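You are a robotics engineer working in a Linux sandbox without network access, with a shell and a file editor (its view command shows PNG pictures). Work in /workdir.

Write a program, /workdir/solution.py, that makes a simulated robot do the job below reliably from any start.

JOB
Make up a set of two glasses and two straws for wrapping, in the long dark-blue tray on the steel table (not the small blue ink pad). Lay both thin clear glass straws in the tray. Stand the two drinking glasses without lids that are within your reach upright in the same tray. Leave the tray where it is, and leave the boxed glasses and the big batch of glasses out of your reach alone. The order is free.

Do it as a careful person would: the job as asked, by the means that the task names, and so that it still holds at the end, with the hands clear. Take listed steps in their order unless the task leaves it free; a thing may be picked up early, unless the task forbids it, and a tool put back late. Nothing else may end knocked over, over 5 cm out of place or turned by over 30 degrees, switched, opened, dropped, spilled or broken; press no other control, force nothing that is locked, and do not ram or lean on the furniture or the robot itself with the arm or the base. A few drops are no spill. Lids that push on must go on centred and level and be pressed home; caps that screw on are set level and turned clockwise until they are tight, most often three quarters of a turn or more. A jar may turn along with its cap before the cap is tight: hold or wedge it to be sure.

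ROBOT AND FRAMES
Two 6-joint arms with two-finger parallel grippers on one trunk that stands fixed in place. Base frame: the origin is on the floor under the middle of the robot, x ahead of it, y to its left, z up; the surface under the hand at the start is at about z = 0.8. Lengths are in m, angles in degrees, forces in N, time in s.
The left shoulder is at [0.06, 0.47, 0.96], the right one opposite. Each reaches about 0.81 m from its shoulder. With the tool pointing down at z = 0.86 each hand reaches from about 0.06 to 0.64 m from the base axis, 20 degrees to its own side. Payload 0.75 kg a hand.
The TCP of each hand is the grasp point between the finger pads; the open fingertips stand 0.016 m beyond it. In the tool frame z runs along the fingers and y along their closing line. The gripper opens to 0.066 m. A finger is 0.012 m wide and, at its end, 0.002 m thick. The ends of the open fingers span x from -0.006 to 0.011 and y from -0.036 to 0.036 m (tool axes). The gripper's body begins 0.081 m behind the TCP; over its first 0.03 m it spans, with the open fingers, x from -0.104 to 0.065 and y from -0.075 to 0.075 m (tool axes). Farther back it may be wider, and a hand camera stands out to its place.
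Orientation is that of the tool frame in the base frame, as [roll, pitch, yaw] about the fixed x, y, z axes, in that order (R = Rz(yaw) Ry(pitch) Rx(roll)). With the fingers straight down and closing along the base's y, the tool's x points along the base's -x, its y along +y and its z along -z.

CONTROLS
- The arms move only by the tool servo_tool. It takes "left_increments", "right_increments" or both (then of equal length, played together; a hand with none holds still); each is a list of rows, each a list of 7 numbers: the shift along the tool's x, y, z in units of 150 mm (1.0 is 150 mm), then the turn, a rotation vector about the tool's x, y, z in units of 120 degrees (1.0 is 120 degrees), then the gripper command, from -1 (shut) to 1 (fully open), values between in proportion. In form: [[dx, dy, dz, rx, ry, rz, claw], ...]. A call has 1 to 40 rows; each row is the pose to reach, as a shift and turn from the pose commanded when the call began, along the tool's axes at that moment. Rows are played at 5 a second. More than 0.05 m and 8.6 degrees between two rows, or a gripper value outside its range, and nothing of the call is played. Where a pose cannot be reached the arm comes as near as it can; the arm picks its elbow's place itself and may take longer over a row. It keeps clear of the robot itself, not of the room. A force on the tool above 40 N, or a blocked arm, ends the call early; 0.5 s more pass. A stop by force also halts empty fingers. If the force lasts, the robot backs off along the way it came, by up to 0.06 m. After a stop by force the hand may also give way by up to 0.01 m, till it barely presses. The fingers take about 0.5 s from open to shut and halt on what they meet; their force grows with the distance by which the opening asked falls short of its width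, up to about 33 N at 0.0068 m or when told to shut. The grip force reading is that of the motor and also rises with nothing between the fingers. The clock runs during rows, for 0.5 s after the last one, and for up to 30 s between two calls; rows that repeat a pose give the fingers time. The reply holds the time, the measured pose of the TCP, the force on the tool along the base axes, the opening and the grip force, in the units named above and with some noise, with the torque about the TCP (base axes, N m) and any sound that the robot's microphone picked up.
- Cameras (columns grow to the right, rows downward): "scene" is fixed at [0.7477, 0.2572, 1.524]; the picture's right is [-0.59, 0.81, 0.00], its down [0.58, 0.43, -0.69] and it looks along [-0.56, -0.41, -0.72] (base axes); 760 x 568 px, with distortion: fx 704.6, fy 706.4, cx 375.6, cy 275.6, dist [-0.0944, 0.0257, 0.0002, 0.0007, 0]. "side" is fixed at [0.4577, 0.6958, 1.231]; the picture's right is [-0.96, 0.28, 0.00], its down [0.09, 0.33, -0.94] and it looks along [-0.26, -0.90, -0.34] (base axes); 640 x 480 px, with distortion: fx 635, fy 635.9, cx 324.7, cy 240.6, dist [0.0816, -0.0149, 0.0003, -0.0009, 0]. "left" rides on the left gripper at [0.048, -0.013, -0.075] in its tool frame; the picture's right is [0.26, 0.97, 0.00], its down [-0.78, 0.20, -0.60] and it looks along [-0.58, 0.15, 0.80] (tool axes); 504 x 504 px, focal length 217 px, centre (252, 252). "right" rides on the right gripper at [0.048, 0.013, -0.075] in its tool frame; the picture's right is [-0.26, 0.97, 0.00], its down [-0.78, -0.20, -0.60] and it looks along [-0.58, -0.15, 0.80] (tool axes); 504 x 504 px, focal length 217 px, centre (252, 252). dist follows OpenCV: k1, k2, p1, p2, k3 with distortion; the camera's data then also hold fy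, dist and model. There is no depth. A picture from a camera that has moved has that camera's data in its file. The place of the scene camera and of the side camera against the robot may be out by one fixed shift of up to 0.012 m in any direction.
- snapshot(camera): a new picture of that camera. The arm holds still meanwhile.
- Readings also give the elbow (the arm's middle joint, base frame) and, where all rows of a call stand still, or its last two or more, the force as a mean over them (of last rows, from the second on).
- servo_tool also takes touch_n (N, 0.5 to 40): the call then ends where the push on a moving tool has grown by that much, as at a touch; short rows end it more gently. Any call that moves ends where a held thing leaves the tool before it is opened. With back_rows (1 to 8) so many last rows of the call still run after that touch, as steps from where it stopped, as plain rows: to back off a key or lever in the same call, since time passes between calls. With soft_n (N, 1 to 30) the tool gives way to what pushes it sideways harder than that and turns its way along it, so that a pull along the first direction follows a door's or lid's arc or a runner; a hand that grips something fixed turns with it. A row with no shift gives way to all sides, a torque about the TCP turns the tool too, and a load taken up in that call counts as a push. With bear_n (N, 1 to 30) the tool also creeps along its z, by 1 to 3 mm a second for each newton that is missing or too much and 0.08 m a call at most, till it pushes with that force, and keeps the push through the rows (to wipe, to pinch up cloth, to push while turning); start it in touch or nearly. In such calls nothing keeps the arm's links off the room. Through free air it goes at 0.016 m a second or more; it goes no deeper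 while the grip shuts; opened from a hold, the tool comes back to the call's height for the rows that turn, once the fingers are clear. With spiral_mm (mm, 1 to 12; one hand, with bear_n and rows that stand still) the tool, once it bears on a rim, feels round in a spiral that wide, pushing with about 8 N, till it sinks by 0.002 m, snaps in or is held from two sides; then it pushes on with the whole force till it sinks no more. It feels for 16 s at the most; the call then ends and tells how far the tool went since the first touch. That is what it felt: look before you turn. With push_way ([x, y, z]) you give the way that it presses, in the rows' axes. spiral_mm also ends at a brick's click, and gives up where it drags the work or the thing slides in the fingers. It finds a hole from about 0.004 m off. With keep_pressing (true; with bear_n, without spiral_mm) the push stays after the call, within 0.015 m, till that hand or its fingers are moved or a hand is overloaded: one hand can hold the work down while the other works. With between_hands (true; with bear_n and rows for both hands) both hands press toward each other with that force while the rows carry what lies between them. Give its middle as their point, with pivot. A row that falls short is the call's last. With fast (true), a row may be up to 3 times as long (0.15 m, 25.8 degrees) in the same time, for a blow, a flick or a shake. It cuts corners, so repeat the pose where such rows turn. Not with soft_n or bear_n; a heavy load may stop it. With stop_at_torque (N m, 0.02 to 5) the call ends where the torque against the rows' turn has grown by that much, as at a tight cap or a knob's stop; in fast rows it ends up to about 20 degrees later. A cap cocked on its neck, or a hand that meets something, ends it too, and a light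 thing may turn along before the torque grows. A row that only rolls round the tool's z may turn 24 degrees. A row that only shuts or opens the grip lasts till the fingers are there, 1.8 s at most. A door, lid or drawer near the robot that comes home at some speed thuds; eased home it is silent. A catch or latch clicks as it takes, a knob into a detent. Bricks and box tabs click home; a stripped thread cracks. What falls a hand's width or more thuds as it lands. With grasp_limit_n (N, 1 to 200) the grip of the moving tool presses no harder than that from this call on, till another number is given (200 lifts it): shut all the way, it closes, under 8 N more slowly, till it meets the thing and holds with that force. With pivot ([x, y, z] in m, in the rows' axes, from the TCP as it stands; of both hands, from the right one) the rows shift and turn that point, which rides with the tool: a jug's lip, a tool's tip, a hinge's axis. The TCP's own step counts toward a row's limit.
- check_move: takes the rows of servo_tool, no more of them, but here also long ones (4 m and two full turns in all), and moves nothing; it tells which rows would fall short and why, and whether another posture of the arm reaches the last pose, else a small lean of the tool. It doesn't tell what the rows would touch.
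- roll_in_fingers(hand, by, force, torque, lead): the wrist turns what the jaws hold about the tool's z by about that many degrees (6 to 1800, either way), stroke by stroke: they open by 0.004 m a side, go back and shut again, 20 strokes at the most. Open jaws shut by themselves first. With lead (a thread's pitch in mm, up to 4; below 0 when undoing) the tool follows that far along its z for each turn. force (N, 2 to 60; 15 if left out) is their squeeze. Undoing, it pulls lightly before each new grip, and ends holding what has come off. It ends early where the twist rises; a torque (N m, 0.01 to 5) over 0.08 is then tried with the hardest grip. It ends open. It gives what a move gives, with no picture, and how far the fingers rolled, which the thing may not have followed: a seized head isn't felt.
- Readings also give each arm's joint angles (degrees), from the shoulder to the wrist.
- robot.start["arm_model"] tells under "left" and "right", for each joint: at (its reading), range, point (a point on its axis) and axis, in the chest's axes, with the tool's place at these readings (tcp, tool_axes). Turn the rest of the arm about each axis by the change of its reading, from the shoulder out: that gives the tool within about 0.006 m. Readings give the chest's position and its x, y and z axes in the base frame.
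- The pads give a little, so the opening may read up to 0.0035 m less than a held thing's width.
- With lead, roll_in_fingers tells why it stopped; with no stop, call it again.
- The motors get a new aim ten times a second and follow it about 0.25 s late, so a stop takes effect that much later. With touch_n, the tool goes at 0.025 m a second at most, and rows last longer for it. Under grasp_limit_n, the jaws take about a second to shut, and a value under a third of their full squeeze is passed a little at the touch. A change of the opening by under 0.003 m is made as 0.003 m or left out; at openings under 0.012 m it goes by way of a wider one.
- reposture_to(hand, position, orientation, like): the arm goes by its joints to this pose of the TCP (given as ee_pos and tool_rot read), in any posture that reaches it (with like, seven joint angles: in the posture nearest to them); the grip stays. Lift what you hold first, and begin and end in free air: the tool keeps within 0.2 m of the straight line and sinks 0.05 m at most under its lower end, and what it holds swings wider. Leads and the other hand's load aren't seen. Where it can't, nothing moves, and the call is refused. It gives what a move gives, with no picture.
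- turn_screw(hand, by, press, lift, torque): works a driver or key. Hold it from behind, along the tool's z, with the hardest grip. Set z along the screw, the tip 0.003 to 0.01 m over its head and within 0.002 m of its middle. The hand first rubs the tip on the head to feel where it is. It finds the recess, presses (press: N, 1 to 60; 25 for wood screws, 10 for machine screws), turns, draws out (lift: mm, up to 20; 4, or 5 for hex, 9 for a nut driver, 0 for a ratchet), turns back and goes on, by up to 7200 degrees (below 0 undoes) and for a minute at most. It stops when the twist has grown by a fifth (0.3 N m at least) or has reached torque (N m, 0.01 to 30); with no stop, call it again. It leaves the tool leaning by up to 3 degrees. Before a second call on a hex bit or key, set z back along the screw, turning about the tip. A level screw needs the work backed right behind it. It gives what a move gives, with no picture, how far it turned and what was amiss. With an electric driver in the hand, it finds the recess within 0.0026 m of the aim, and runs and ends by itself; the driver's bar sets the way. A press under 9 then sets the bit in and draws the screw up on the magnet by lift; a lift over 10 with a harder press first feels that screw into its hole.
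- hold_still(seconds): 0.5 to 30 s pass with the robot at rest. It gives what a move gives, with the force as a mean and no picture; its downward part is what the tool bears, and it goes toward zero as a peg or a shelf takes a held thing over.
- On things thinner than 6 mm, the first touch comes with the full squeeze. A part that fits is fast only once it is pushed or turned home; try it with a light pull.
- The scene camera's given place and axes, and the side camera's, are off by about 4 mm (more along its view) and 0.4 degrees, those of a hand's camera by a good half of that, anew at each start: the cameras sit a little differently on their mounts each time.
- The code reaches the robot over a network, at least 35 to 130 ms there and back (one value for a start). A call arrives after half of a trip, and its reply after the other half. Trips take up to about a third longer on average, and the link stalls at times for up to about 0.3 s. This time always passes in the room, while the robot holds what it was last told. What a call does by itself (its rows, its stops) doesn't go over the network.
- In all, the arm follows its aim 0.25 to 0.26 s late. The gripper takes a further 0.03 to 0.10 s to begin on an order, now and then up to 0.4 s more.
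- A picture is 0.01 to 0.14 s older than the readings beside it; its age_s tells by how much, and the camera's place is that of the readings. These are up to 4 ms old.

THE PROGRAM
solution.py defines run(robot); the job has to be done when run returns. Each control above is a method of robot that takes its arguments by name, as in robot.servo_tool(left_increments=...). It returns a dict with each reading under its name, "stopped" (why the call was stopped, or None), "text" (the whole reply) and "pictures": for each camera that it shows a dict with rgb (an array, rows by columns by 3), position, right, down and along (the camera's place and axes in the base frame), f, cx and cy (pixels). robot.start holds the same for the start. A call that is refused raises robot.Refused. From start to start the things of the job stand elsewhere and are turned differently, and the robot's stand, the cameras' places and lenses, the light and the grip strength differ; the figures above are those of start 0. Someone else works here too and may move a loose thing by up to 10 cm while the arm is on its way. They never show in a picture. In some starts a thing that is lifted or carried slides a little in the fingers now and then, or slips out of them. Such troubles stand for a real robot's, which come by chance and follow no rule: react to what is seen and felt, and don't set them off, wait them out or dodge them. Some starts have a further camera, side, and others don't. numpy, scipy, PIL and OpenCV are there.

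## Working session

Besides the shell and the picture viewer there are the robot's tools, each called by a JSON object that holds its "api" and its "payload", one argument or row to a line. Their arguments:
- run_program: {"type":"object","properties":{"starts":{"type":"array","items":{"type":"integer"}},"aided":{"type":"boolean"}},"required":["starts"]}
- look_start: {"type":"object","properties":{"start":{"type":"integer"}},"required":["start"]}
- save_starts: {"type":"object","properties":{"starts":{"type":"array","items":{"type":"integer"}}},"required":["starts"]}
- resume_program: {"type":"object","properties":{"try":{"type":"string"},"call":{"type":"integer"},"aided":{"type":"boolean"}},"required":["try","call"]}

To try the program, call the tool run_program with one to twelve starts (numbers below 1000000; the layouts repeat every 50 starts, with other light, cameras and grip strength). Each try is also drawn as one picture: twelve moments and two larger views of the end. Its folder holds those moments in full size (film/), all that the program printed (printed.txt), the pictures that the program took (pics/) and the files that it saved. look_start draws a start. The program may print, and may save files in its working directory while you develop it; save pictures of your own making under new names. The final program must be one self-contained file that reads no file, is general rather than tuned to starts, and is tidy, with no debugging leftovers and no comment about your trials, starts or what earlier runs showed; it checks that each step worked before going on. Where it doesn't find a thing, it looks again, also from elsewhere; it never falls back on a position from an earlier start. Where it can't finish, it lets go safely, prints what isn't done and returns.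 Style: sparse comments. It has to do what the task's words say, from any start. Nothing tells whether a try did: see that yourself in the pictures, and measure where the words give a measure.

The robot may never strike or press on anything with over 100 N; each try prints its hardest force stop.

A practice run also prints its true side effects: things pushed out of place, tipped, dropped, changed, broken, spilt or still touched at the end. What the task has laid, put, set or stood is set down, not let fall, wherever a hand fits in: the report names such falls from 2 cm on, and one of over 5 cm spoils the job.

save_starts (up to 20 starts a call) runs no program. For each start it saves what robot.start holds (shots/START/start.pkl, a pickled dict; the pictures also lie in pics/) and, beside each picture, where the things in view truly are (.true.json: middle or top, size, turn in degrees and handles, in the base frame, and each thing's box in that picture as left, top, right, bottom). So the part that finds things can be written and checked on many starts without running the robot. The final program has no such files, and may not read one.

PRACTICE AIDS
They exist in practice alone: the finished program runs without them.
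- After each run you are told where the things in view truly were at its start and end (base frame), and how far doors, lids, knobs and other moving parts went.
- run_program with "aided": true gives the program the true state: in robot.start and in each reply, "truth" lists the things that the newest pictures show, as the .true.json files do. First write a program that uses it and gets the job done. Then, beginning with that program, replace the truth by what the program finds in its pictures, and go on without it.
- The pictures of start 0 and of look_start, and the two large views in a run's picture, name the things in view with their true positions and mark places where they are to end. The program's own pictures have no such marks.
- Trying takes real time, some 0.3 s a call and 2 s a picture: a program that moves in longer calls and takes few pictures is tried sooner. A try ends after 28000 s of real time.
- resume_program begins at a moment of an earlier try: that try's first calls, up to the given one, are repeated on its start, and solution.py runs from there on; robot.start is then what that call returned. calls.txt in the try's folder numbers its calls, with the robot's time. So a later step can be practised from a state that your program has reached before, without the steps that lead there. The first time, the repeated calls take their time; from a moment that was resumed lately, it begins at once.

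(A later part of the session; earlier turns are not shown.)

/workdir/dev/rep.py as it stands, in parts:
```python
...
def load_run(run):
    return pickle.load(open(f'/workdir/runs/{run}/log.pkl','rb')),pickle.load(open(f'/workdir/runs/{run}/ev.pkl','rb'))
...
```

```bash
cd /workdir/dev; cat build.sh tap.py probe.py summ.py rep.py depth.py t_job.py; ls ../runs
```

```text
cd /workdir/dev
if [ "$1" = final ]; then cat ../src/[a-y]_*.py > ../solution.py; else cat ../src/[a-y]_*.py tap.py probe.py $1 > ../solution.py; fi
python -m py_compile ../solution.py && wc -l ../solution.py
import pickle
class Tap:
    def __init__(s,robot):
        s.robot=robot;s.start=robot.start;s.Refused=robot.Refused;s.log=[('start',{},s.strip(robot.start))];s.last=robot.start;s.tag=''
    def strip(s,r):
        r=dict(r);r['pictures']={c:{k:(v if k!='rgb' else cv2.imencode('.png',v)[1]) for k,v in p.items()} for c,p in r.get('pictures',{}).items()}
        return r
    def __getattr__(s,name):
        def f(**kw):
            r=getattr(s.robot,name)(**kw);s.log.append((name,dict(kw,tag=s.tag),s.strip(r)));s.last=r;return r
        return f
    def save(s): pickle.dump(s.log,open('log.pkl','wb'))
    def true(s,name): return [t for t in s.last.get('truth',[]) if t['name']==name and 'centre' in t]
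np.set_printoptions(suppress=True,linewidth=200,precision=1)
import sys,traceback
ROUNDS=5
EV=[]
def _spy(owner,name,show=None):
    f=owner[name] if isinstance(owner,dict) else getattr(owner,name)
    def g(*a,**k):
        old=TAP.tag
        if not isinstance(owner,dict):TAP.tag=name
        try:out=f(*a,**k)
        finally:TAP.tag=old
        if show:EV.append((name,len(TAP.log)-1,show(a,k,out)))
        return out
    if isinstance(owner,dict):owner[name]=g
    else:setattr(owner,name,g)
def _plain(p):return p and {k:(v.hand if k=='arm' else v.rim if k=='glass' else v) for k,v in p._asdict().items()}
G_=globals()
_spy(G_,'fit_glass',lambda a,k,o:(a[1:],o));_spy(G_,'refit_straw',lambda a,k,o:(a[1:4],o,TAP.tag))
for n in('straws_at','straws_in_tray','find_glasses'):_spy(G_,n,lambda a,k,o:list(o))
_spy(G_,'leaning_straw',lambda a,k,o:[o])
for n in('next_straw','next_glass','make_room'):_spy(Job,n,lambda a,k,o:_plain(o))
_spy(Job,'tray_from',lambda a,k,o:o)
_spy(Job,'survey',lambda a,k,o:(list(a[0].straws),[tuple(g) for g in a[0].glasses],len(a[0].laid()),len(a[0].standing())))
_fit=Rig.fit
def _f(s,views,rough,learn=False,**k):
    o=_fit(s,views,rough,learn,**k);EV.append(('fit',len(TAP.log)-1,(len(views),learn,o,dict(s.offset),dict(s.slip))));return o
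Rig.fit=_f
for n in('lay_straw','pick_straw','move_glass','pick_glass','confirm_straw','held_along','confirm_laid','confirm_glass','held_glass','let_go','approach'):_spy(Job,n)
_T=Trouble.__init__
def _ti(s,*a):_T(s,*a);EV.append(('trouble',len(TAP.log)-1,a[0]))
Trouble.__init__=_ti
def run(robot):
    global TAP
    TAP=Tap(robot)
    try:Job(TAP).run()
    finally:TAP.save();pickle.dump(EV,open('ev.pkl','wb'))
from rep import *
def final(log,name):
    for i in range(len(log)-1,0,-1):
        t=things(log,i,name)
        if len(t)==(1 if 'tray' in name else 2):return t
def summary(run):
    log,ev=load_run(run);G,Tt,tray=gauge(log,ev);t=final(log,'straw tray')[0];E=flat_pose(*t['centre'][:2],np.radians(t['yaw']),TABLE)
    mm=lambda t:'(%.0f,%.1f,%.0f'%tuple(within(E,np.array(t['centre']))*1000)
    o=f"{run} calls {len(log)} tray {gap(E,Tt)[0]*1000:.0f}mm {D(wrap(yaw(E)-yaw(Tt),np.pi)):.0f}d S "+' '.join(mm(s)+f" y{wrap(s['yaw']-t['yaw'],180):.0f} t{s['tilt']:.0f})" for s in final(log,'glass straw'))+' G '+' '.join(mm(s)+f" t{s['tilt']:.0f})" for s in final(log,'drinking glass'))
    o+=' grips '+' '.join(f"{r[('left' if 'left_increments' in kw else 'right')+'_opening']*1000:.1f}" for n,kw,r in log if kw.get('grasp_limit_n')==15)
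    o+=' '+str([(p['along'],round(D(p['pitch'])),round(D(p['roll']))) for n,i,p in ev if n=='next_straw' and p])
    print(o)
    for n,i,x in ev:
        if n=='trouble':print('     trouble',i,x[:110])
if __name__=='__main__':
    for a in sys.argv[1:]:
        for f in sorted(glob.glob(f'/workdir/runs/{a}*')):summary(os.path.basename(f))
from lib import *
import os
np.set_printoptions(precision=1)
D=np.degrees
def yaw(T):return np.arctan2(T[1,0],T[0,0])
def load_run(run):
    return pickle.load(open(f'/workdir/runs/{run}/log.pkl','rb')),pickle.load(open(f'/workdir/runs/{run}/ev.pkl','rb'))
def things(log,i,name):
    return [t for t in log[i][2].get('truth') or [] if t['name']==name and 'centre' in t]
def gauge(log,ev):
    n,i,o=[e for e in ev if e[0]=='fit' and e[2][1]][0];tray=o[2][0]
    t=[t for k in range(i,0,-1) for t in things(log,k,'straw tray')][0]
    Tt=flat_pose(*t["centre"][:2],yaw(tray)+wrap(np.radians(t["yaw"])-yaw(tray),np.pi),TABLE)
    return tray@np.linalg.inv(Tt),Tt,tray
def rig_at(log,ev,i):
    st=dict(log[0][2]);rig=Rig(st);o=[e for e in ev if e[0]=='fit' and e[2][0]>1]
    o=([e for e in o if e[1]<=i] or o)[-1][2];rig.offset,rig.slip=o[3],o[4];return rig
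def view_at(log,ev,i):
    rig=rig_at(log,ev,i);(c,p),=log[i][2]['pictures'].items();p=dict(p,rgb=cv2.imdecode(p['rgb'],1) if p['rgb'].ndim<3 else p['rgb'])
    last=[r for n,kw,r in log[:i+1] if 'left_opening' in r][-1]
    return rig,rig.view(c,p,last.get(c+'_opening',0))
def report(run,full=False):
    log,ev=load_run(run);G,Tt,tray=gauge(log,ev);Ti=np.linalg.inv(Tt);Gi=np.linalg.inv(G)
    def state(i):
        o=[]
        for n in('glass straw','drinking glass','straw tray'):
            for t in things(log,i,n):
                p=carried(Ti,np.array(t['centre']))*1000
                if n=='straw tray' and np.abs(p[:2]).max()<2:continue
                o.append(f"{n[-5:].strip()[0]}({p[0]:.0f},{p[1]:.0f},{p[2]:.0f}"+(f" y{D(wrap(np.radians(t['yaw'])-yaw(Tt),np.pi)):.0f}" if n!='drinking glass' else '')+(f" t{t['tilt']:.0f})" if t.get('tilt') else ')'))
        return o
    def serr(i,T):
        T=Gi@T;c=things(log,i,'glass straw')
        if not c:return '?'
        t=min(c,key=lambda t:np.linalg.norm(T[:3,3]-t['centre']));E=np.linalg.inv(T)@flat_pose(*t['centre'][:2],np.radians(t['yaw']),t['centre'][2])
        return f"[{E[0,3]*1000:.0f} {E[1,3]*1000:.0f} {D(wrap(yaw(E),np.pi)):.1f}]"
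    def gerr(i,rim,axis=UP):
        p=carried(Gi,rim-.073*axis);c=things(log,i,'drinking glass')
        if not c:return '?'
        t=min(c,key=lambda t:np.linalg.norm(p-t['centre']));return f"{((np.array(t['centre'])-p)*1000).round().astype(int)} t{D(tilt(axis)):.1f}/{t.get('tilt')}"
    mm=lambda v:(within(tray,v[:3,3] if v.ndim>1 else v)[:2]*1000).round().astype(int)
    lines=[]
    for n,i,o in ev:
        if n=='fit':
            if not(o[1] or o[2][1]<.4):continue
            s=f'{o[0]} learn={o[1]} share {o[2][1]:.2f} d{mm(o[2][0])}'
        elif n=='tray_from':s=f'{mm(o)} {D(yaw(o)-yaw(tray)):.1f}'
        elif n in('straws_at','straws_in_tray','find_glasses','leaning_straw'):s=' '.join(f'{st:.2f} {mm(T)}' for T,st in o)
        elif n=='refit_straw':
            if o[2]=='survey':continue
            s=f'{o[2]} str {o[1][1]:.2f} share {o[1][2]:.2f} err {serr(i,o[1][0])} guess err {serr(i,o[0][0])}'
        elif n=='fit_glass':s=f'str {o[1][2]:.2f} err {gerr(i,*o[1][:2])} guess {gerr(i,*o[0][:2])}'
        elif n in('next_straw','next_glass','make_room') and o:s=' '.join(f"{k}={v if isinstance(v,str) else (round(D(v)) if k in('pitch','roll','yaw','spot_yaw') else mm(v) if np.ndim(v) else round(v,3))}" for k,v in o.items() if k!='way')
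        elif n=='survey':s=' '.join(f's{mm(T)}z{(T[2,3]-.8)*1000:.0f}' for T in o[0])+' '+' '.join(f'g{mm(r)}t{D(tilt(a)):.0f}' for r,a in o[1])+f' laid {o[2]} standing {o[3]}'
        else:s=str(o)
        lines.append((i,1,f'{n} {s}'))
    last=[]
    for i,(n,kw,r) in enumerate(log):
        if r.get('stopped'):lines.append((i,0,'STOP '+r['stopped'][:70]))
        s=state(i);new=' '.join(x for x in s if x not in last);last=list(dict.fromkeys(s+([] if len(s)>4 else last)))[:6]
        if full and n=='servo_tool' and(kw.get('tag')!='survey' or new):
            h='left' if 'left_increments' in kw else 'right';rig=rig_at(log,ev,i);C=rig.chain[h];T=C.tool(C.joints(read_pose(r,h))+rig.offset[h])
            lines.append((i,0,f"    {kw['tag'][:10]} {h[0]} n{len(kw[h+'_increments'])} tip {(within(tray,carried(T,TIP))*1000).round().astype(int)} op {r[h+'_opening']*1000:.1f} F{np.linalg.norm(r[h+'_ft_force']):.0f} {new}"))
        elif n=='snapshot' and kw.get('tag')!='survey' and new:lines.append((i,0,f"  pic {kw['camera']} {new}"))
    print('==',run)
    for i,_,s in sorted(lines,key=lambda l:l[:2]):
        if full in(False,True) or full[0]<=i<=full[1]:print(i,s)
def true_tray(log,ev,i):
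    G,Tt,tray=gauge(log,ev);t=[t for k in range(i,0,-1) for t in things(log,k,'straw tray')][0]
    return G@flat_pose(*t['centre'][:2],yaw(Tt)+wrap(np.radians(t["yaw"])-yaw(Tt),np.pi),TABLE)
if __name__=='__main__':
    report(sys.argv[1],tuple(map(int,sys.argv[2:4])) if sys.argv[2:] else False)
from rep import *
for a in sys.argv[1:]:
  for f in sorted(glob.glob(f'/workdir/runs/{a}*')):
    run=os.path.basename(f);log,ev=load_run(run);G,Tt,tray=gauge(log,ev)
    for i,(n,kw,r) in enumerate(log):
        if kw.get('grasp_limit_n')==15:
            h='left' if 'left_increments' in kw else 'right';rig=rig_at(log,ev,i);C=rig.chain[h];p=[e[2] for e in ev if e[0]=='next_straw' and e[1]<i][-1];o=''
            for k in(i-1,i,i+1,i+2):
                r=log[k][2]
                if h+'_opening' not in r:continue
                T=C.tool(C.joints(read_pose(r,h))+rig.offset[h]);c=things(log,k,'glass straw')
                if not c:continue
                t=min(c,key=lambda t:np.linalg.norm(t['centre']-T[:3,3]));S=G@flat_pose(*t['centre'][:2],np.radians(t['yaw']),t['centre'][2]);L=within(T,straw_line(S,201));j=np.abs(L[:,0]-.004).argmin()
                o+=f" | tipz{(carried(T,TIP)[2]-TABLE)*1000:.1f} y{L[j,1]*1000:.1f} deep{(.016-L[j,2])*1000:.1f} t{t['tilt']}"
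            print(run[4:],i,h[0],p['along'],round(D(p['pitch'])),round(D(p['roll'])),o)
from rep import *
import time
class Fake:
    Refused=KeyError
    def __init__(s,d):s.start=d
def job_at(run,which=-1):
    log,ev=load_run(run);idx=[i for i,(n,kw,r) in enumerate(log) if n=='snapshot' and kw['tag']=='survey'];n=14+len(log[0][2]['pictures'])
    idx=[idx[k:k+n] for k in range(0,len(idx)-n+1,n)][which]
    job=Job(Fake(log[0][2]));job.rig=rig_at(log,ev,idx[-1])
    for a in job.arms:a.rig=job.rig
    V=[view_at(log,ev,i)[1] for i in idx];job.tray=gauge(log,ev)[2];job.tour=lambda vary:V
    return job,log,ev,idx,V
if __name__=='__main__':
  for run in sys.argv[1:]:
    for which in(0,-1):
        job,log,ev,idx,V=job_at(run,which);t0=time.time();job.survey(True);t1=time.time();G=gauge(log,ev)[0]
        print(run,which,job.done(),round(t1-t0),[(within(job.tray,s[:3,3])*1000).round() for s in job.straws],[((within(job.tray,g.rim)*1000).round(),round(D(tilt(g.axis)))) for g in job.glasses])
        if which==0:p=job.next_straw();q=job.next_glass();print('   ',p.cost,q.cost,round(time.time()-t1))
003_start4
004_start1
004_start2
004_start3
005_start4
006_start1
006_start4
007_start0
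007_start10
007_start16
007_start17
007_start20
007_start25
007_start31
007_start35
007_start5
007_start6
008_start10
008_start6
009_start1
009_start22
010_start1
010_start22
011_start1
011_start20
011_start22
011_start6
012_start0
012_start2
012_start3
012_start4
012_start5
012_start7
012_start8
012_start9
013_start7
014_start7
015_start7
016_start7
017_start7
018_start2
019_start7
```

```bash
cd /workdir/dev; python summ.py 012; python depth.py 012; python rep.py 012_start8 40 160 | cut -c1-220
```

```text
012_start0 calls 375 tray 9mm -2d S (-1,-51.1,8 y0 t89) (-3,40.9,8 y0 t20) G (42,-1.8,78 t0) (-55,-2.9,78 t0) grips 6.7 6.7 12.2 [(-0.05, 0, 22), (-0.05, 0, -12), (-0.05, 0, 0), (-0.05, 0, -12), (-0.05, 0, -12)]
     trouble 260 the right hand does not hold what it should
012_start2 calls 162 tray 2mm 0d S (0,45.4,8 y0 t33) (1,-44.5,8 y0 t30) G (-38,0.3,78 t0) (57,0.1,78 t0) grips 6.7 6.8 [(-0.05, 0, -12), (-0.05, 0, 12)]
012_start3 calls 156 tray 1mm 0d S (1,-46.5,8 y1 t30) (4,44.7,8 y1 t30) G (53,-1.5,78 t0) (-39,-2.9,78 t0) grips 6.9 6.9 [(-0.05, 0, 0), (-0.05, 30, 0)]
012_start4 calls 238 tray 4mm -2d S (-3,-48.2,8 y0 t23) (2,45.1,8 y1 t30) G (41,0.1,78 t0) (-55,-2.9,78 t0) grips 6.7 6.7 6.7 [(-0.05, 10, -12), (-0.05, 30, 0), (-0.05, 30, 0), (-0.05, 30, 0)]
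     trouble 95 the right arm was stopped: stopped in row 10 (right hand): the held thing left the tool; the commanded pose is
012_start5 calls 160 tray 1mm -1d S (-6,43.7,8 y0 t60) (6,-45.6,8 y0 t27) G (-39,1.3,78 t0) (47,2.3,78 t0) grips 6.7 6.7 [(-0.05, 30, 0), (-0.03, 10, 0)]
012_start7 calls 156 tray 2mm -1d S (1,-48.0,8 y1 t34) (1,46.0,8 y-1 t60) G (56,-1.0,78 t0) (-53,-0.9,78 t0) grips 6.9 6.6 [(-0.05, 10, -12), (-0.03, 30, -22)]
012_start8 calls 241 tray 43mm -19d S (7,42.4,8 y1 t60) (3,-48.7,8 y1 t1) G (-41,-2.6,78 t0) (51,-3.6,78 t0) grips 6.9 6.9 6.9 [(-0.05, 0, -12), (-0.03, 20, 12), (-0.05, 20, -12), (-0.05, 20, -12)]
     trouble 60 a straw does not lie in the tray as it should
012_start9 calls 156 tray 0mm 0d S (1,46.5,8 y0 t1) (-2,-45.7,8 y-1 t31) G (40,1.6,78 t0) (-52,4.8,78 t0) grips 7.0 6.7 [(-0.05, 20, 0), (-0.05, 30, 22)]
start0 47 r -0.05 0 22  | tipz7.7 y-5.3 deep-1.8 t0 | tipz3.5 y-0.5 deep0.7 t1 | tipz32.1 y-0.0 deep-0.1 t2 | tipz38.8 y0.7 deep1.1 t17
start0 68 r -0.05 0 -12  | tipz4.4 y-3.8 deep-1.2 t0 | tipz2.1 y2.1 deep2.4 t0 | tipz31.3 y0.6 deep2.8 t1 | tipz41.9 y0.4 deep2.2 t5
start0 260 r -0.05 0 -12  | tipz13.5 y-5.4 deep-6.7 t120 | tipz9.5 y3.5 deep-0.7 t90 | tipz20.1 y3.9 deep-1.3 t92 | tipz22.6 y6.6 deep-13.5 t89
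start2 46 l -0.05 0 -12  | tipz2.2 y-1.2 deep1.6 t0 | tipz0.2 y-1.4 deep3.6 t0 | tipz35.3 y-1.7 deep2.4 t1 | tipz37.8 y-1.0 deep1.4 t18
start2 66 l -0.05 0 12  | tipz2.1 y-1.0 deep2.2 t0 | tipz0.9 y-0.6 deep3.3 t16 | tipz32.7 y-0.7 deep3.5 t16 | tipz44.1 y-0.9 deep2.8 t34
start3 46 l -0.05 0 0  | tipz-0.4 y-0.9 deep4.4 t0 | tipz-0.4 y-0.3 deep4.4 t0 | tipz34.3 y-0.1 deep3.7 t0 | tipz36.6 y-0.3 deep4.4 t7
start3 66 r -0.05 30 0  | tipz-0.2 y4.3 deep4.2 t0 | tipz-1.1 y2.4 deep5.4 t0 | tipz36.1 y2.6 deep5.4 t0 | tipz43.2 y2.1 deep2.8 t6
start4 48 l -0.05 10 -12  | tipz4.6 y-0.1 deep-0.9 t0 | tipz2.1 y0.0 deep1.8 t0 | tipz35.6 y1.4 deep1.6 t0 | tipz38.0 y0.3 deep1.9 t18
start4 93 r -0.05 30 0  | tipz1.8 y-2.1 deep1.7 t0 | tipz1.9 y0.3 deep1.9 t0 | tipz38.6 y-0.0 deep2.2 t0 | tipz41.5 y0.7 deep-39.6 t7
start4 143 r -0.05 30 0  | tipz5.8 y-2.6 deep2.1 t7 | tipz6.0 y0.5 deep1.6 t2 | tipz36.5 y0.6 deep1.0 t2 | tipz44.8 y0.5 deep2.0 t8
start5 46 r -0.05 30 0  | tipz3.0 y-1.4 deep0.5 t0 | tipz2.9 y0.9 deep0.7 t0 | tipz31.3 y0.4 deep0.1 t1 | tipz41.6 y0.1 deep1.1 t7
start5 68 l -0.03 10 0  | tipz0.6 y-1.1 deep3.4 t0 | tipz0.5 y-1.9 deep3.3 t0 | tipz35.7 y-1.4 deep3.2 t0 | tipz37.0 y-1.6 deep2.1 t6
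start7 46 l -0.05 10 -12  | tipz3.7 y-2.7 deep-0.5 t0 | tipz1.3 y-0.8 deep2.5 t1 | tipz35.2 y-1.0 deep2.6 t2 | tipz39.3 y0.0 deep1.6 t17
start7 68 r -0.03 30 -22  | tipz9.2 y2.6 deep-5.8 t0 | tipz4.4 y0.2 deep-0.9 t21 | tipz35.3 y1.0 deep-0.3 t21 | tipz41.6 y0.8 deep-2.4 t49
start8 47 l -0.05 0 -12  | tipz2.8 y0.6 deep1.3 t9 | tipz0.6 y-0.9 deep3.3 t13 | tipz37.4 y0.1 deep3.7 t13 | tipz34.7 y-0.2 deep3.3 t33
start8 104 r -0.03 20 12  | tipz4.3 y3.3 deep-1.6 t0 | tipz2.0 y3.6 deep1.1 t16 | tipz36.8 y3.5 deep1.1 t16 | tipz40.6 y3.3 deep2.0 t21
start8 151 r -0.05 20 -12  | tipz7.8 y55.4 deep13.8 t2 | tipz5.8 y52.8 deep15.3 t2 | tipz33.4 y2.5 deep7.2 t59 | tipz40.2 y2.5 deep8.2 t54
start9 47 l -0.05 20 0  | tipz2.2 y-2.1 deep1.8 t0 | tipz2.4 y-0.0 deep1.3 t0 | tipz34.3 y0.0 deep0.5 t1 | tipz39.8 y-0.5 deep1.0 t6
start9 66 r -0.05 30 22  | tipz6.4 y-2.4 deep-2.2 t0 | tipz1.8 y3.5 deep0.7 t4 | tipz36.1 y2.7 deep0.5 t4 | tipz40.8 y2.1 deep-1.8 t21
== 012_start8
40 fit 18 learn=True share 0.86 d[0 0]
40 find_glasses 0.48 [116 140] 0.47 [-223  195]
40 fit_glass str 0.64 err [ 0  2 -1] t0.3/0 guess [ 1  2 -2] t0.0/0
40 fit_glass str 0.56 err [-2  1 -2] t0.2/0 guess [-3  0 -2] t0.0/0
40 straws_in_tray -0.00 [28 57] 0.00 [21 50]
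40 straws_at 0.49 [-65 198] 0.46 [-63 131]
40 survey s[-65 198]z4 s[-63 131]z4 g[116 139]t0 g[-224  196]t0 laid 0 standing 0
40 next_straw cost=2.211 arm=left straw=[-65 198] along=-0.05 pitch=0 roll=-12 aperture=0.032 lane=-1 facing=-1
41     approach l n20 tip [-14 197  21] op 32.1 F7 s(29,193,4 y-2 t9)
42 refit_straw confirm_straw str 0.26 share 0.76 err [15 -63 0.7] guess err [30 -67 1.0]
43     pick_straw l n5 tip [ -1 193  24] op 32.1 F23 
44     pick_straw l n2 tip [  0 195  24] op 32.1 F22 
45     pick_straw l n5 tip [  0 197   9] op 32.1 F6 
46     pick_straw l n6 tip [  0 195   3] op 30.7 F18 
47     pick_straw l n6 tip [ -1 189   1] op 6.9 F11 s(29,189,4 y0 t13)
48     pick_straw l n6 tip [ -2 193  37] op 6.9 F13 s(27,192,41 y-1 t13)
49     lay_straw l n16 tip [ 52 -14  35] op 6.9 F17 s(80,-13,38 y0 t33) g(175,-52,74) t(-7,-40,11 y-18)
50   pic left s(80,-14,38 y0 t33)
51 fit 1 learn=False share 0.03 d[2 0]
51 tray_from [0 0] 0.0
51 refit_straw held_along str 0.24 share 0.71 err [-43 0 -1.7] guess err [-77 1 0.1]
52     lay_straw l n9 tip [ 14 -46  34] op 6.9 F16 s(42,-44,37 y0 t48) g(170,-69,74)
53     lay_straw l n5 tip [ 15 -45  17] op 6.9 F8 s(43,-44,22 y0 t49) g(171,-69,74)
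54     lay_straw l n2 tip [ 15 -46  14] op 6.9 F21 s(43,-44,19 y1 t48)
55     lay_straw l n5 tip [ 14 -48  13] op 6.9 F12 s(42,-46,18 y2 t49) t(-7,-41,11 y-18)
56     lay_straw l n4 tip [ 14 -48  13] op 13.9 F1 s(42,-45,18 y2 t62) t(-8,-42,11 y-18)
57     lay_straw l n2 tip [ 18 -46  12] op 13.9 F17 
58     lay_straw l n10 tip [ 51 -13  58] op 13.9 F16 
60 fit 2 learn=False share 0.35 d[ -6 -41]
60 straws_in_tray 0.18 [ 42 -43] 0.00 [ 37 -49]
60 trouble a straw does not lie in the tray as it should
97 find_glasses 0.44 [170 -68] 0.45 [-223  195]
97 fit_glass str 0.55 err [ 2  1 -3] t0.4/0 guess [ 1  1 -2] t0.0/0
97 fit_glass str 0.59 err [-3  1 -1] t0.3/0 guess [-3  0 -2] t0.0/0
97 straws_in_tray 0.11 [ 43 -56] 0.00 [ 37 -49]
97 straws_at 0.46 [-32 131] 0.17 [ 32 -54]
97 straws_at 0.36 [ 41 -46] 0.32 [-13 132]
97 leaning_straw 0.38 [ 43 -47]
97 leaning_straw 0.00 [-13 132]
97 leaning_straw 0.00 [-32 131]
97 leaning_straw 0.38 [ 41 -47]
97 survey s[-32 131]z4 s[ 43 -47]z19 g[170 -67]t0 g[-224  195]t0 laid 0 standing 0
97 next_straw cost=3.648 arm=right straw=[-32 131] along=-0.03 pitch=20 roll=12 aperture=0.032 lane=1 facing=1
98     approach r n19 tip [-61 135  26] op 32.1 F8 
99 refit_straw confirm_straw str 0.40 share 0.75 err [-4 2 -0.2] guess err [-4 -0 -0.9]
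100     pick_straw r n2 tip [-61 135  25] op 32.1 F14 
101     pick_straw r n2 tip [-61 129  25] op 32.1 F18 
102     pick_straw r n5 tip [-62 128  10] op 32.1 F8 
103     pick_straw r n6 tip [-62 128   4] op 31.1 F15 
104     pick_straw r n6 tip [-62 124   2] op 6.9 F10 s(-36,127,4 y0 t16)
105     pick_straw r n6 tip [-63 126  37] op 6.9 F10 s(-36,130,39 y1 t16)
106     lay_straw r n11 tip [-32 -21  41] op 6.9 F28 s(-7,-25,43 y-17 t21)
108 tray_from [ -7 -41] -17.5
108 refit_straw held_along str 0.28 share 0.73 err [-2 1 0.3] guess err [-6 2 0.3]
109     lay_straw r n9 tip [-18   9  34] op 6.9 F30 s(7,5,37 y-17 t6)
110     lay_straw r n5 tip [-19  11  14] op 6.9 F5 s(6,5,17 y-17 t5)
111     lay_straw r n2 tip [-17   7  19] op 6.9 F28 s(8,2,22 y-17 t6)
112     lay_straw r n2 tip [-18   7  17] op 6.9 F4 s(7,2,20 y-17 t6)
113     lay_straw r n2 tip [-19   9  15] op 6.9 F14 s(6,4,17 y-17 t6)
114     lay_straw r n5 tip [-19  10   8] op 6.9 F10 s(6,4,10 y-17 t6)
115     lay_straw r n4 tip [-19  10   7] op 13.4 F10 s(5,4,8 y-17) t(-8,-41,11 y-18)
116     lay_straw r n5 tip [-20  12  15] op 13.9 F18 s(42,-44,18 y1 t62) s(6,6,8 y-18 t3) t(-8,-39,11 y-18)
117     lay_straw r n10 tip [-31 -20  62] op 13.9 F24 s(41,-43,18 y1 t62) s(6,7,8 y-18 t2) t(-8,-38,11 y-18)
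119 straws_in_tray 0.35 [6 5] 0.18 [ 42 -41]
119 next_straw None
119 next_straw cost=1.292 arm=right straw=[ 43 -47] along=-0.05 pitch=20 roll=-12 aperture=0.032 lane=-1 facing=1
119 make_room cost=3.004 arm=left glass=[170 -67] spot=[-28 175] pitch=10 yaw=-33 spot_yaw=-67
120     approach r n19 tip [-440  197  285] op 13.9 F13 
121     approach l n15 tip [141 -52 162] op 31.5 F6 
122 fit_glass str 0.77 err [ 0  1 -2] t0.1/0 guess [2 1 0] t0.0/0
123     pick_glass l n2 tip [144 -54 160] op 31.5 F23 
124     pick_glass l n2 tip [141 -55 161] op 31.5 F5 
125     pick_glass l n2 tip [142 -53 161] op 31.5 F21 
126     pick_glass l n7 tip [142 -53 128] op 31.5 F5 
127     pick_glass l n2 tip [142 -54 123] op 31.5 F8 
128     pick_glass l n2 tip [142 -54 126] op 31.5 F9 
129     pick_glass l n6 tip [141 -55 127] op 2.7 F12 g(170,-74,76 t1)
130     pick_glass l n7 tip [141 -53 156] op 2.7 F9 g(170,-72,104 t2)
131 fit_glass str 0.59 err [ 0  1 -2] t1.6/2 guess [3 0 0] t0.1/2
132     move_glass l n2 tip [145 -51 156] op 2.7 F25 g(172,-69,103)
133     move_glass l n39 tip [-38 207 156] op 2.7 F24 g(-24,177,105)
134 fit_glass str 0.56 err [0 4 0] t0.4/0 guess [0 4 0] t0.2/0
135     move_glass l n2 tip [-39 206 154] op 2.7 F20 g(-24,176,103)
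136     move_glass l n2 tip [-39 204 156] op 2.7 F20 g(-25,175,104)
137     move_glass l n6 tip [-38 204 140] op 2.7 F5 g(-25,175,89)
138 fit_glass str 0.52 err [-1  2 -1] t0.2/0 guess [-1  2  0] t0.1/0
139     move_glass l n2 tip [-38 205 138] op 2.7 F11 g(-24,176,86)
140     move_glass l n6 tip [-42 205 125] op 2.7 F18 g(-28,175,74)
141     move_glass l n4 tip [-42 205 125] op 25.6 F1 
142     move_glass l n8 tip [-43 205 168] op 25.6 F8 
143 fit_glass str 0.81 err [ 0  2 -1] t0.3/0 guess [0 0 0] t0.0/0
143 next_straw cost=1.292 arm=right straw=[ 43 -47] along=-0.05 pitch=20 roll=-12 aperture=0.032 lane=-1 facing=1
144     approach l n17 tip [404 206 285] op 25.6 F7 
145     approach r n21 tip [ -7 -46  35] op 31.8 F14 
146 refit_straw confirm_straw str 0.31 share 0.58 err [-1 -2 -1.7] guess err [-2 4 -1.0]
147     pick_straw r n2 tip [ -6 -45  35] op 31.8 F30 
148     pick_straw r n2 tip [ -7 -43  35] op 31.8 F29 
149     pick_straw r n5 tip [ -7 -43  17] op 31.8 F7 
150     pick_straw r n5 tip [ -7 -45   8] op 31.8 F9 s(42,-44,18 y1 t62) s(6,6,8 y-18 t2) t(-7,-39,11 y-19)
151     pick_straw r n6 tip [ -7 -44   6] op 6.9 F9 s(42,-37,18 y3 t60) s(7,4,8 y-18 t2) t(-7,-44,11 y-19)
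152     pick_straw r n6 tip [-10 -45  33] op 6.9 F29 s(40,-38,40 y3 t59) s(6,4,8 y-18 t3)
153     lay_straw r n8 tip [-58 -38  40] op 6.9 F25 s(-11,-50,48 y-18 t54)
154   pic right s(-11,-50,47 y-18 t54)
155 tray_from [ -6 -43] -18.3
155 refit_straw held_along str 0.28 share 0.77 err [-9 -3 -0.2] guess err [-2 2 0.4]
156     lay_straw r n9 tip [-75 -67  33] op 6.9 F24 s(-27,-77,40 y-18 t69)
157     lay_straw r n5 tip [-73 -66  16] op 6.9 F5 s(-26,-77,23 y-18 t69)
158     lay_straw r n2 tip [-73 -67  16] op 6.9 F14 s(-25,-77,23 y-18 t69)
159     lay_straw r n2 tip [-76 -67  15] op 6.9 F11 s(-29,-77,21 y-19 t69)
160     lay_straw r n2 tip [-75 -69  16] op 6.9 F18 s(-28,-79,23 y-18 t70)
```

```bash
cd /workdir/runs; ls 012_start7 019_start7; cat 012_start7/printed.txt | head; sed -n 60,75p 012_start7/calls.txt | cut -c1-200; cd ../dev; python - <<'E'
from rep import *
log,ev=load_run('012_start8')
for i in (0,40,41,42):
    print(i,[(t['name'],np.round(t.get('centre',t.get('top')),3).tolist(),t.get('yaw'),t.get('tilt')) for t in log[i][2].get('truth') or [] if 'straw' in t['name'] or 'drinking' in t['name']])
print(log[0][2]['truth'])
E
```

```text
012_start7:
calls.txt
ev.pkl
film
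film.png
log.pkl
pics
printed.txt
solution.py

019_start7:
calls.txt
film
film.png
printed.txt
solution.py
60 125.9 s snapshot
61 126.0 s snapshot
62 131.2 s servo_tool
63 135.6 s servo_tool
64 135.6 s snapshot
65 137.6 s servo_tool
66 139.1 s servo_tool
67 140.9 s servo_tool
68 143.4 s servo_tool
69 145.2 s servo_tool
70 148.6 s servo_tool
71 148.7 s snapshot
72 148.8 s snapshot
73 151.5 s servo_tool
74 153.1 s servo_tool
75 154.0 s servo_tool
0 [('glass straw', [0.242, -0.04, 0.804], 88.0, 0), ('straw tray', [0.441, 0.016, 0.803], -90.0, None), ('glass straw', [0.31, -0.02, 0.804], -90.0, 0), ('drinking glass', [0.302, 0.134, 0.874], 176.0, 0), ('drinking glass', [0.243, -0.207, 0.874], -42.0, 0), ('straw tray', [0.441, 0.016, 0.811], -90.0, 0)]
40 [('glass straw', [0.242, -0.04, 0.804], 88.0, 0), ('straw tray', [0.441, 0.016, 0.803], -90.0, None), ('glass straw', [0.31, -0.02, 0.804], -90.0, 0), ('drinking glass', [0.302, 0.134, 0.874], 176.0, 0), ('drinking glass', [0.243, -0.207, 0.874], -42.0, 0)]
41 [('glass straw', [0.248, 0.045, 0.804], 88.0, 9), ('straw tray', [0.441, 0.016, 0.803], -90.0, None), ('glass straw', [0.31, -0.02, 0.804], -90.0, 0), ('drinking glass', [0.302, 0.134, 0.874], 176.0, 0), ('drinking glass', [0.243, -0.207, 0.874], -42.0, 0), ('straw tray', [0.441, 0.016, 0.811], -90.0, 0)]
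42 [('glass straw', [0.248, 0.045, 0.804], 88.0, 9), ('straw tray', [0.441, 0.016, 0.803], -90.0, None), ('glass straw', [0.31, -0.02, 0.804], -90.0, 0), ('drinking glass', [0.302, 0.134, 0.874], 176.0, 0), ('drinking glass', [0.243, -0.207, 0.874], -42.0, 0), ('straw tray', [0.441, 0.016, 0.811], -90.0, 0)]
[{'name': 'glass straw', 'centre': [0.242, -0.04, 0.804], 'size': [0.2, 0.008, 0.008], 'yaw': 88.0, 'tilt': 0, 'foot_top_z': [0.8, 0.808]}, {'name': 'straw tray', 'top': [0.441, 0.016, 0.803], 'size': [0.228, 0.108], 'yaw': -90.0}, {'name': 'glass straw', 'centre': [0.31, -0.02, 0.804], 'size': [0.2, 0.008, 0.008], 'yaw': -90.0, 'tilt': 0, 'foot_top_z': [0.8, 0.808]}, {'name': 'drinking glass', 'centre': [0.302, 0.134, 0.874], 'size': [0.072, 0.07, 0.148], 'yaw': 176.0, 'tilt': 0, 'foot_top_z': [0.8, 0.948]}, {'name': 'drinking glass', 'centre': [0.243, -0.207, 0.874], 'size': [0.072, 0.07, 0.148], 'yaw': -42.0, 'tilt': 0, 'foot_top_z': [0.8, 0.948]}, {'name': 'sponge', 'centre': [0.33, -0.33, 0.816], 'corners': [[0.379, -0.308, 0.803], [0.291, -0.293, 0.803], [0.281, -0.352, 0.817], [0.369, -0.367, 0.829]], 'top_z': 0.832}, {'name': 'straw tray', 'centre': [0.441, 0.016, 0.811], 'size': [0.24, 0.12, 0.022], 'yaw': -90.0, 'tilt': 0, 'foot_top_z': [0.8, 0.822]}, {'name': 'ink pad', 'centre': [0.39, 0.28, 0.808], 'size': [0.11, 0.144, 0.016], 'yaw': -90.0, 'tilt': 0, 'foot_top_z': [0.8, 0.816]}, {'name': 'spray bottle trigger', 'centre': [0.487, -0.385, 1.025], 'handles': [[0.485, -0.391, 1.02]], 'moves': 'turns', 'axis': [0.94, -0.34, 0.0], 'pivot': [0.489, -0.381, 1.048], 'now': -0.0, 'shut_open': [0.0, 20.0]}, {'name': 'spray bottle', 'centre': [0.5, -0.35, 0.935], 'size': [0.111, 0.058, 0.27], 'yaw': 70.0, 'tilt': 0, 'foot_top_z': [0.8, 1.07]}, {'name': 'kitchen scale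 tare button', 'centre': [0.514, 0.255, 0.819], 'handles': [[0.514, 0.255, 0.821]], 'moves': 'slides', 'axis': [0.0, 0.0, -1.0], 'now': -0.0, 'shut_open': [0.0, 0.002]}, {'name': 'rubber stamp', 'centre': [0.4, 0.41, 0.837], 'size': [0.056, 0.029, 0.074], 'yaw': -85.0, 'tilt': 0, 'foot_top_z': [0.8, 0.873]}, {'name': 'long sample box flap', 'centre': [0.712, -0.225, 0.998], 'handles': [[0.674, -0.225, 1.02]], 'moves': 'turns', 'axis': [0.0, -1.0, 0.0], 'pivot': [0.757, -0.225, 0.975], 'now': 150.1, 'shut_open': [0.0, 190.0]}, {'name': 'reject tray', 'centre': [0.655, -0.195, 0.815], 'size': [0.2, 0.14, 0.03], 'yaw': -90.0, 'tilt': 0, 'foot_top_z': [0.8, 0.83]}, {'name': 'kitchen scale', 'centre': [0.6, 0.31, 0.809], 'size': [0.17, 0.22, 0.018], 'yaw': -90.0, 'tilt': 0, 'foot_top_z': [0.8, 0.818]}]
```

```bash
cd /workdir/dev; python rep.py 012_start0 | cut -c1-200 | grep -v "fit_glass\|find_glasses" | head -90
```

```text
== 012_start0
40 fit 18 learn=False share 0.38 d[9 4]
40 fit 18 learn=True share 0.84 d[0 0]
40 straws_in_tray 0.00 [ 27 -55] 0.00 [ 20 -50]
40 straws_at 0.44 [ 85 184] 0.32 [151  33]
40 survey s[ 85 184]z4 s[151  33]z4 g[251  60]t0 g[-67 131]t0 laid 0 standing 0
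40 next_straw cost=5.766 arm=right straw=[151  33] along=-0.05 pitch=0 roll=22 aperture=0.032 lane=-1 facing=-1
42 refit_straw confirm_straw str 0.43 share 0.77 err [3 2 -0.1] guess err [0 -0 -2.3]
51 tray_from [2 1] 0.2
51 refit_straw held_along str 0.32 share 0.44 err [-0 -3 -0.9] guess err [-5 -2 -0.9]
59 straws_in_tray 0.36 [  3 -47] 0.00 [  1 -43]
59 next_straw cost=5.989 arm=right straw=[ 85 184] along=-0.05 pitch=0 roll=-12 aperture=0.032 lane=1 facing=-1
62 refit_straw confirm_straw str 0.42 share 0.77 err [12 2 2.0] guess err [5 1 -0.7]
72   pic scene s(11,11,44 y-1 t5)
72 tray_from [ 1 -2] -0.1
72 refit_straw held_along str 0.31 share 0.47 err [-1 -1 -0.1] guess err [-8 -0 -0.8]
80 straws_in_tray 0.38 [  4 -48] 0.21 [ 4 48]
80 next_glass cost=3.128 arm=right glass=[-67 131] spot=[56  0] pitch=15 yaw=51 spot_yaw=63
89   pic right g(-65,133,103 t1)
91 tray_from [2 0] 0.3
96 tray_from [3 0] 0.6
102 next_glass cost=6.006 arm=left glass=[251  60] spot=[102 169] pitch=10 yaw=-46 spot_yaw=-67
121 next_glass cost=3.006 arm=right glass=[102 167] spot=[-39   0] pitch=10 yaw=66 spot_yaw=40
132   pic right g(-40,-2,109)
132 tray_from [0 0] -0.1
135 tray_from [1 0] -0.0
178 straws_in_tray 0.20 [  4 -47] 0.10 [58 48]
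178 straws_at 0.21 [-9 46]
178 straws_at 0.12 [-116   56]
178 leaning_straw 0.14 [-51  51]
178 leaning_straw 0.21 [-20  51]
178 survey s[  4 -47]z8 g[-42   1]t0 g[57 -1]t0 laid 1 standing 2
214 straws_in_tray 0.20 [  3 -47] 0.09 [58 48]
214 straws_at 0.20 [-7 46]
214 straws_at 0.17 [-5 46]
214 leaning_straw 0.21 [31 51]
214 leaning_straw 0.33 [29 52]
214 survey s[  3 -47]z8 s[29 52]z17 g[57  0]t0 g[-42   1]t0 laid 1 standing 2
214 next_straw None
214 next_straw None
214 next_straw None
214 next_straw cost=3.321 arm=right straw=[29 52] along=-0.05 pitch=0 roll=0 aperture=0.032 lane=1 facing=-1
214 make_room cost=3.014 arm=right glass=[-42   1] spot=[-18 165] pitch=10 yaw=40 spot_yaw=59
234 next_straw None
234 next_straw cost=4.154 arm=right straw=[29 52] along=-0.05 pitch=0 roll=-12 aperture=0.032 lane=1 facing=-1
234 make_room cost=3.132 arm=right glass=[57  0] spot=[102 169] pitch=15 yaw=63 spot_yaw=66
248   pic right g(103,168,81)
254 next_straw cost=4.154 arm=right straw=[29 52] along=-0.05 pitch=0 roll=-12 aperture=0.032 lane=1 facing=-1
256 refit_straw confirm_straw str 0.18 share 0.75 err [-24 6 0.5] guess err [-25 -1 -0.5]
260 trouble the right hand does not hold what it should
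300 straws_in_tray 0.20 [  4 -51] 0.16 [ 6 41]
300 survey s[  4 -51]z8 s[ 6 41]z8 g[-17 163]t0 g[103 163]t0 laid 2 standing 0
300 next_glass cost=3.18 arm=right glass=[103 163] spot=[57 -7] pitch=15 yaw=65 spot_yaw=62
312 tray_from [ 3 -8] -1.0
314 tray_from [ 4 -8] -0.8
320 next_glass cost=3.019 arm=right glass=[-17 163] spot=[-38  -4] pitch=10 yaw=59 spot_yaw=40
329 tray_from [ 2 -8] -1.5
333 tray_from [ 2 -8] -1.5
374 straws_in_tray 0.17 [  3 -51] 0.14 [ 6 40]
374 survey s[  3 -51]z8 s[ 6 40]z8 g[58 -9]t0 g[-40  -6]t0 laid 2 standing 2
```

{"api": "resume_program", "payload": {
  "try": "012_start2",
  "call": 67,
  "aided": true
}}

```text
start 2: the program ran to its end; ended at 130 s after 0 calls; force stops 0; side effects: straw was pushed out of place; straw is still touched; picture: runs/020_start2/film.png
truly, at the start (base frame, m): glass straw middle [0.245, 0.079, 0.804], turned -107.0 degrees; straw tray top [0.436, 0.094, 0.803], turned -82.0 degrees; glass straw middle [0.34, 0.132, 0.804], turned 91.0 degrees; drinking glass middle [0.454, 0.273, 0.874], turned 90.0 degrees; drinking glass middle [0.455, -0.1, 0.874], turned 112.0 degrees; spray bottle trigger middle [0.487, -0.285, 1.025], turned to -0.0 degrees (shut 0.0, open 20.0); sponge middle [0.33, -0.23, 0.816]; spray bottle middle [0.5, -0.25, 0.935], turned 70.0 degrees; straw tray middle [0.436, 0.094, 0.811], turned -82.0 degrees; ink pad middle [0.39, 0.38, 0.808], turned -90.0 degrees; kitchen scale tare button middle [0.514, 0.355, 0.819], slid to -0.0 (shut 0.0, open 0.002); long sample box flap middle [0.712, -0.125, 0.998], turned to 150.1 degrees (shut 0.0, open 190.0); rubber stamp middle [0.4, 0.51, 0.837], turned -85.0 degrees; reject tray middle [0.655, -0.095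, 0.815], turned -90.0 degrees; kitchen scale middle [0.6, 0.41, 0.809], turned -90.0 degrees
truly, at the end (base frame, m): glass straw middle [0.482, 0.101, 0.808], turned -82.0 degrees; straw tray top [0.436, 0.094, 0.803], turned -82.0 degrees; drinking glass middle [0.454, 0.273, 0.874], turned 90.0 degrees; drinking glass middle [0.455, -0.1, 0.874], turned 112.0 degrees; glass straw middle [0.339, 0.133, 0.836], turned 91.0 degrees; straw tray middle [0.436, 0.094, 0.811], turned -82.0 degrees; ink pad middle [0.39, 0.38, 0.808], turned -90.0 degrees; kitchen scale tare button middle [0.514, 0.355, 0.819], slid to -0.0 (shut 0.0, open 0.002); spray bottle trigger middle [0.487, -0.285, 1.025], turned to -0.0 degrees (shut 0.0, open 20.0); rubber stamp middle [0.4, 0.51, 0.837], turned -85.0 degrees; sponge middle [0.33, -0.23, 0.816]; kitchen scale middle [0.6, 0.41, 0.809], turned -90.0 degrees; spray bottle middle [0.5, -0.25, 0.935], turned 70.0 degrees; reject tray middle [0.655, -0.095, 0.815], turned -90.0 degrees
truly, parts that move: spray bottle trigger turns from 0 (shut) to 20 (open) degrees: -0 at the start, -0 to -0 on the way, -0 at the end; kitchen scale tare button slides from 0 (shut) to 2 (open) mm: -0 at the start, -0 to -0 on the way, -0 at the end; long sample box flap turns from 0 (shut) to 190 (open) degrees: 150.1 at the start, 150.1 to 150.1 on the way, 150.1 at the end
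```

```bash
cd /workdir/dev; python rep.py 012_start2 58 82 | cut -c1-200; python rep.py 012_start7 60 72 | cut -c1-200
```

```text
== 012_start2
58 fit 2 learn=False share 0.39 d[-2  0]
58 straws_in_tray 0.18 [ -2 -46] 0.00 [-15 -33]
58 next_straw cost=2.268 arm=left straw=[46 88] along=-0.05 pitch=0 roll=12 aperture=0.02 lane=1 facing=-1
59     approach l n7 tip [ 50 -14 186] op 13.7 F11 
60     approach l n11 tip [96 80 24] op 19.6 F5 
61 refit_straw confirm_straw str 0.28 share 0.19 err [2 0 -0.5] guess err [5 2 0.7]
62     pick_straw l n2 tip [99 82 25] op 19.6 F16 
63     pick_straw l n2 tip [99 83 24] op 19.6 F9 
64     pick_straw l n5 tip [99 83  9] op 19.6 F9 
65     pick_straw l n6 tip [97 83  2] op 20.0 F24 
66     pick_straw l n6 tip [97 86  1] op 6.8 F21 s(50,93,4 y-7 t16)
67     pick_straw l n6 tip [98 84 33] op 6.8 F11 s(52,91,36 y-7 t16)
68     lay_straw l n14 tip [48 14 44] op 6.8 F10 s(1,15,47 y0 t34)
70 tray_from [-2 -2] -0.0
70 refit_straw held_along str 0.28 share 0.49 err [-3 -1 0.1] guess err [-3 -0 0.1]
71     lay_straw l n9 tip [48 44 30] op 6.8 F23 s(0,43,33 y-1 t50)
72     lay_straw l n5 tip [47 42 14] op 6.8 F7 s(-0,42,18 y0 t50)
73     lay_straw l n5 tip [47 42  6] op 6.8 F8 s(-0,41,9 y0 t50)
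74     lay_straw l n4 tip [46 43  6] op 12.8 F19 s(-1,-47,8 y0 t33) s(-1,41,8 y0 t60)
75     lay_straw l n5 tip [48 45 11] op 13.9 F21 s(-1,44,8 y0 t26)
76     lay_straw l n10 tip [49 14 57] op 13.9 F22 s(-1,44,8 y0 t30)
78 straws_in_tray 0.22 [ -2 -47] 0.20 [-2 41]
78 next_glass cost=5.43 arm=right glass=[-193    6] spot=[-57  -4] pitch=30 yaw=43 spot_yaw=68
79     approach l n17 tip [353 149 285] op 13.9 F13 
80     approach r n15 tip [-164   20  164] op 30.1 F8 
81 fit_glass str 0.58 err [-4 -2  2] t0.6/0 guess [-2 -2  0] t0.0/0
82     pick_glass r n2 tip [-165   17  164] op 30.1 F19 
== 012_start7
61 straws_in_tray 0.33 [  3 -49] 0.00 [ 16 -49]
61 next_straw cost=7.164 arm=right straw=[-16 139] along=-0.03 pitch=30 roll=-22 aperture=0.032 lane=1 facing=1
62     approach l n19 tip [415 256 285] op 13.9 F12 
63     approach r n19 tip [-42 151  26] op 32.1 F7 
64 refit_straw confirm_straw str 0.50 share 0.77 err [-18 0 -2.6] guess err [-3 2 -0.4]
65     pick_straw r n5 tip [-29 146  27] op 32.1 F15 
66     pick_straw r n5 tip [-29 145  12] op 32.1 F5 
67     pick_straw r n6 tip [-26 145   9] op 31.2 F21 
68     pick_straw r n6 tip [-24 150   4] op 6.6 F16 s(-16,146,4 y-24 t21)
69     pick_straw r n6 tip [-30 146  35] op 6.6 F11 s(-22,143,35 y-25 t21)
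70     lay_straw r n14 tip [-30  12  42] op 6.6 F27 s(-21,13,40 y-3 t49)
72 fit 1 learn=False share 0.23 d[-1 -1]
72 tray_from [ 1 -1] -0.2
72 refit_straw held_along str 0.34 share 0.55 err [-2 0 -0.8] guess err [-22 -1 -3.0]
```

```bash
cd /workdir; cat > solution.py <<'E'
def show(r):
    print(r['left_ee_pos'],r['left_tool_rot'],r['left_opening'],[(t['centre'],t['tilt']) for t in r.get('truth') or [] if t['name']=='glass straw'])
def run(robot):
    c=2*.024/.066-1
    show(robot.servo_tool(left_increments=[[0,0,-.1,0,0,0,c]]*3))
    show(robot.servo_tool(left_increments=[[0,0,0,.05,0,0,c],[0,0,0,.1,0,0,c],[0,0,0,.1,0,0,c]],pivot=[0,0,.02]))
    show(robot.servo_tool(left_increments=[[0,0,.04,0,0,0,c],[0,0,.08,0,0,0,c],[0,0,.105,0,0,0,c],[0,0,.105,0,0,0,c]]))
    show(robot.servo_tool(left_increments=[[0,0,0,0,0,0,-1]]*6,grasp_limit_n=15))
    show(robot.servo_tool(left_increments=[[0,0,-k*.055,0,0,0,-1] for k in (1,2,3,4,5,5)]))
    show(robot.snapshot(camera='left')|{'left_ee_pos':0,'left_tool_rot':0,'left_opening':0})
E
```

```text
(no output)
```

{"api": "resume_program", "payload": {
  "try": "012_start2",
  "call": 65,
  "aided": true
}}

```text
start 2: the program ran to its end; ended at 134 s after 6 calls; force stops 0; side effects: straw was pushed out of place; straw is still touched; picture: runs/021_start2/film.png
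truly, at the start (base frame, m): glass straw middle [0.245, 0.079, 0.804], turned -107.0 degrees; straw tray top [0.436, 0.094, 0.803], turned -82.0 degrees; glass straw middle [0.34, 0.132, 0.804], turned 91.0 degrees; drinking glass middle [0.454, 0.273, 0.874], turned 90.0 degrees; drinking glass middle [0.455, -0.1, 0.874], turned 112.0 degrees; spray bottle trigger middle [0.487, -0.285, 1.025], turned to -0.0 degrees (shut 0.0, open 20.0); sponge middle [0.33, -0.23, 0.816]; spray bottle middle [0.5, -0.25, 0.935], turned 70.0 degrees; straw tray middle [0.436, 0.094, 0.811], turned -82.0 degrees; ink pad middle [0.39, 0.38, 0.808], turned -90.0 degrees; kitchen scale tare button middle [0.514, 0.355, 0.819], slid to -0.0 (shut 0.0, open 0.002); long sample box flap middle [0.712, -0.125, 0.998], turned to 150.1 degrees (shut 0.0, open 190.0); rubber stamp middle [0.4, 0.51, 0.837], turned -85.0 degrees; reject tray middle [0.655, -0.095, 0.815], turned -90.0 degrees; kitchen scale middle [0.6, 0.41, 0.809], turned -90.0 degrees
truly, at the end (base frame, m): glass straw middle [0.482, 0.101, 0.808], turned -82.0 degrees; straw tray top [0.436, 0.094, 0.803], turned -82.0 degrees; drinking glass middle [0.454, 0.273, 0.874], turned 90.0 degrees; drinking glass middle [0.455, -0.1, 0.874], turned 112.0 degrees; glass straw middle [0.329, 0.137, 0.821], turned 91.0 degrees; straw tray middle [0.436, 0.094, 0.811], turned -82.0 degrees; ink pad middle [0.39, 0.38, 0.808], turned -90.0 degrees; kitchen scale tare button middle [0.514, 0.355, 0.819], slid to -0.0 (shut 0.0, open 0.002); spray bottle trigger middle [0.487, -0.285, 1.025], turned to -0.0 degrees (shut 0.0, open 20.0); rubber stamp middle [0.4, 0.51, 0.837], turned -85.0 degrees; sponge middle [0.33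, -0.23, 0.816]; kitchen scale middle [0.6, 0.41, 0.809], turned -90.0 degrees; spray bottle middle [0.5, -0.25, 0.935], turned 70.0 degrees; reject tray middle [0.655, -0.095, 0.815], turned -90.0 degrees
truly, parts that move: spray bottle trigger turns from 0 (shut) to 20 (open) degrees: -0 at the start, -0 to -0 on the way, -0 at the end; kitchen scale tare button slides from 0 (shut) to 2 (open) mm: -0 at the start, -0 to -0 on the way, -0 at the end; long sample box flap turns from 0 (shut) to 190 (open) degrees: 150.1 at the start, 150.1 to 150.1 on the way, 150.1 at the end
[0.3323, 0.168, 0.8191] [166.4, 0.4, 89.8] 0.0232 [([0.482, 0.101, 0.808], 31), ([0.34, 0.132, 0.804], 0)]
[0.3303, 0.1694, 0.822] [178.5, 0.3, 89.5] 0.0239 [([0.482, 0.101, 0.808], 31), ([0.34, 0.132, 0.804], 0)]
[0.3322, 0.1694, 0.8151] [178.5, 0.3, 89.7] 0.0225 [([0.482, 0.101, 0.808], 31), ([0.34, 0.132, 0.804], 30)]
[0.3389, 0.169, 0.8151] [177.6, 0.6, 89.7] 0.0067 [([0.482, 0.101, 0.808], 31), ([0.34, 0.132, 0.804], 30)]
[0.3284, 0.1747, 0.8322] [180.0, -1.4, 89.7] 0.0067 [([0.482, 0.101, 0.808], 31), ([0.329, 0.137, 0.821], 33)]
0 0 0 [([0.482, 0.101, 0.808], 31), ([0.329, 0.137, 0.821], 33)]
```

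```bash
cd /workdir; cat runs/021_start2/printed.txt
```

```text
[0.3323, 0.168, 0.8191] [166.4, 0.4, 89.8] 0.0232 [([0.482, 0.101, 0.808], 31), ([0.34, 0.132, 0.804], 0)]
[0.3303, 0.1694, 0.822] [178.5, 0.3, 89.5] 0.0239 [([0.482, 0.101, 0.808], 31), ([0.34, 0.132, 0.804], 0)]
[0.3322, 0.1694, 0.8151] [178.5, 0.3, 89.7] 0.0225 [([0.482, 0.101, 0.808], 31), ([0.34, 0.132, 0.804], 30)]
[0.3389, 0.169, 0.8151] [177.6, 0.6, 89.7] 0.0067 [([0.482, 0.101, 0.808], 31), ([0.34, 0.132, 0.804], 30)]
[0.3284, 0.1747, 0.8322] [180.0, -1.4, 89.7] 0.0067 [([0.482, 0.101, 0.808], 31), ([0.329, 0.137, 0.821], 33)]
0 0 0 [([0.482, 0.101, 0.808], 31), ([0.329, 0.137, 0.821], 33)]
```

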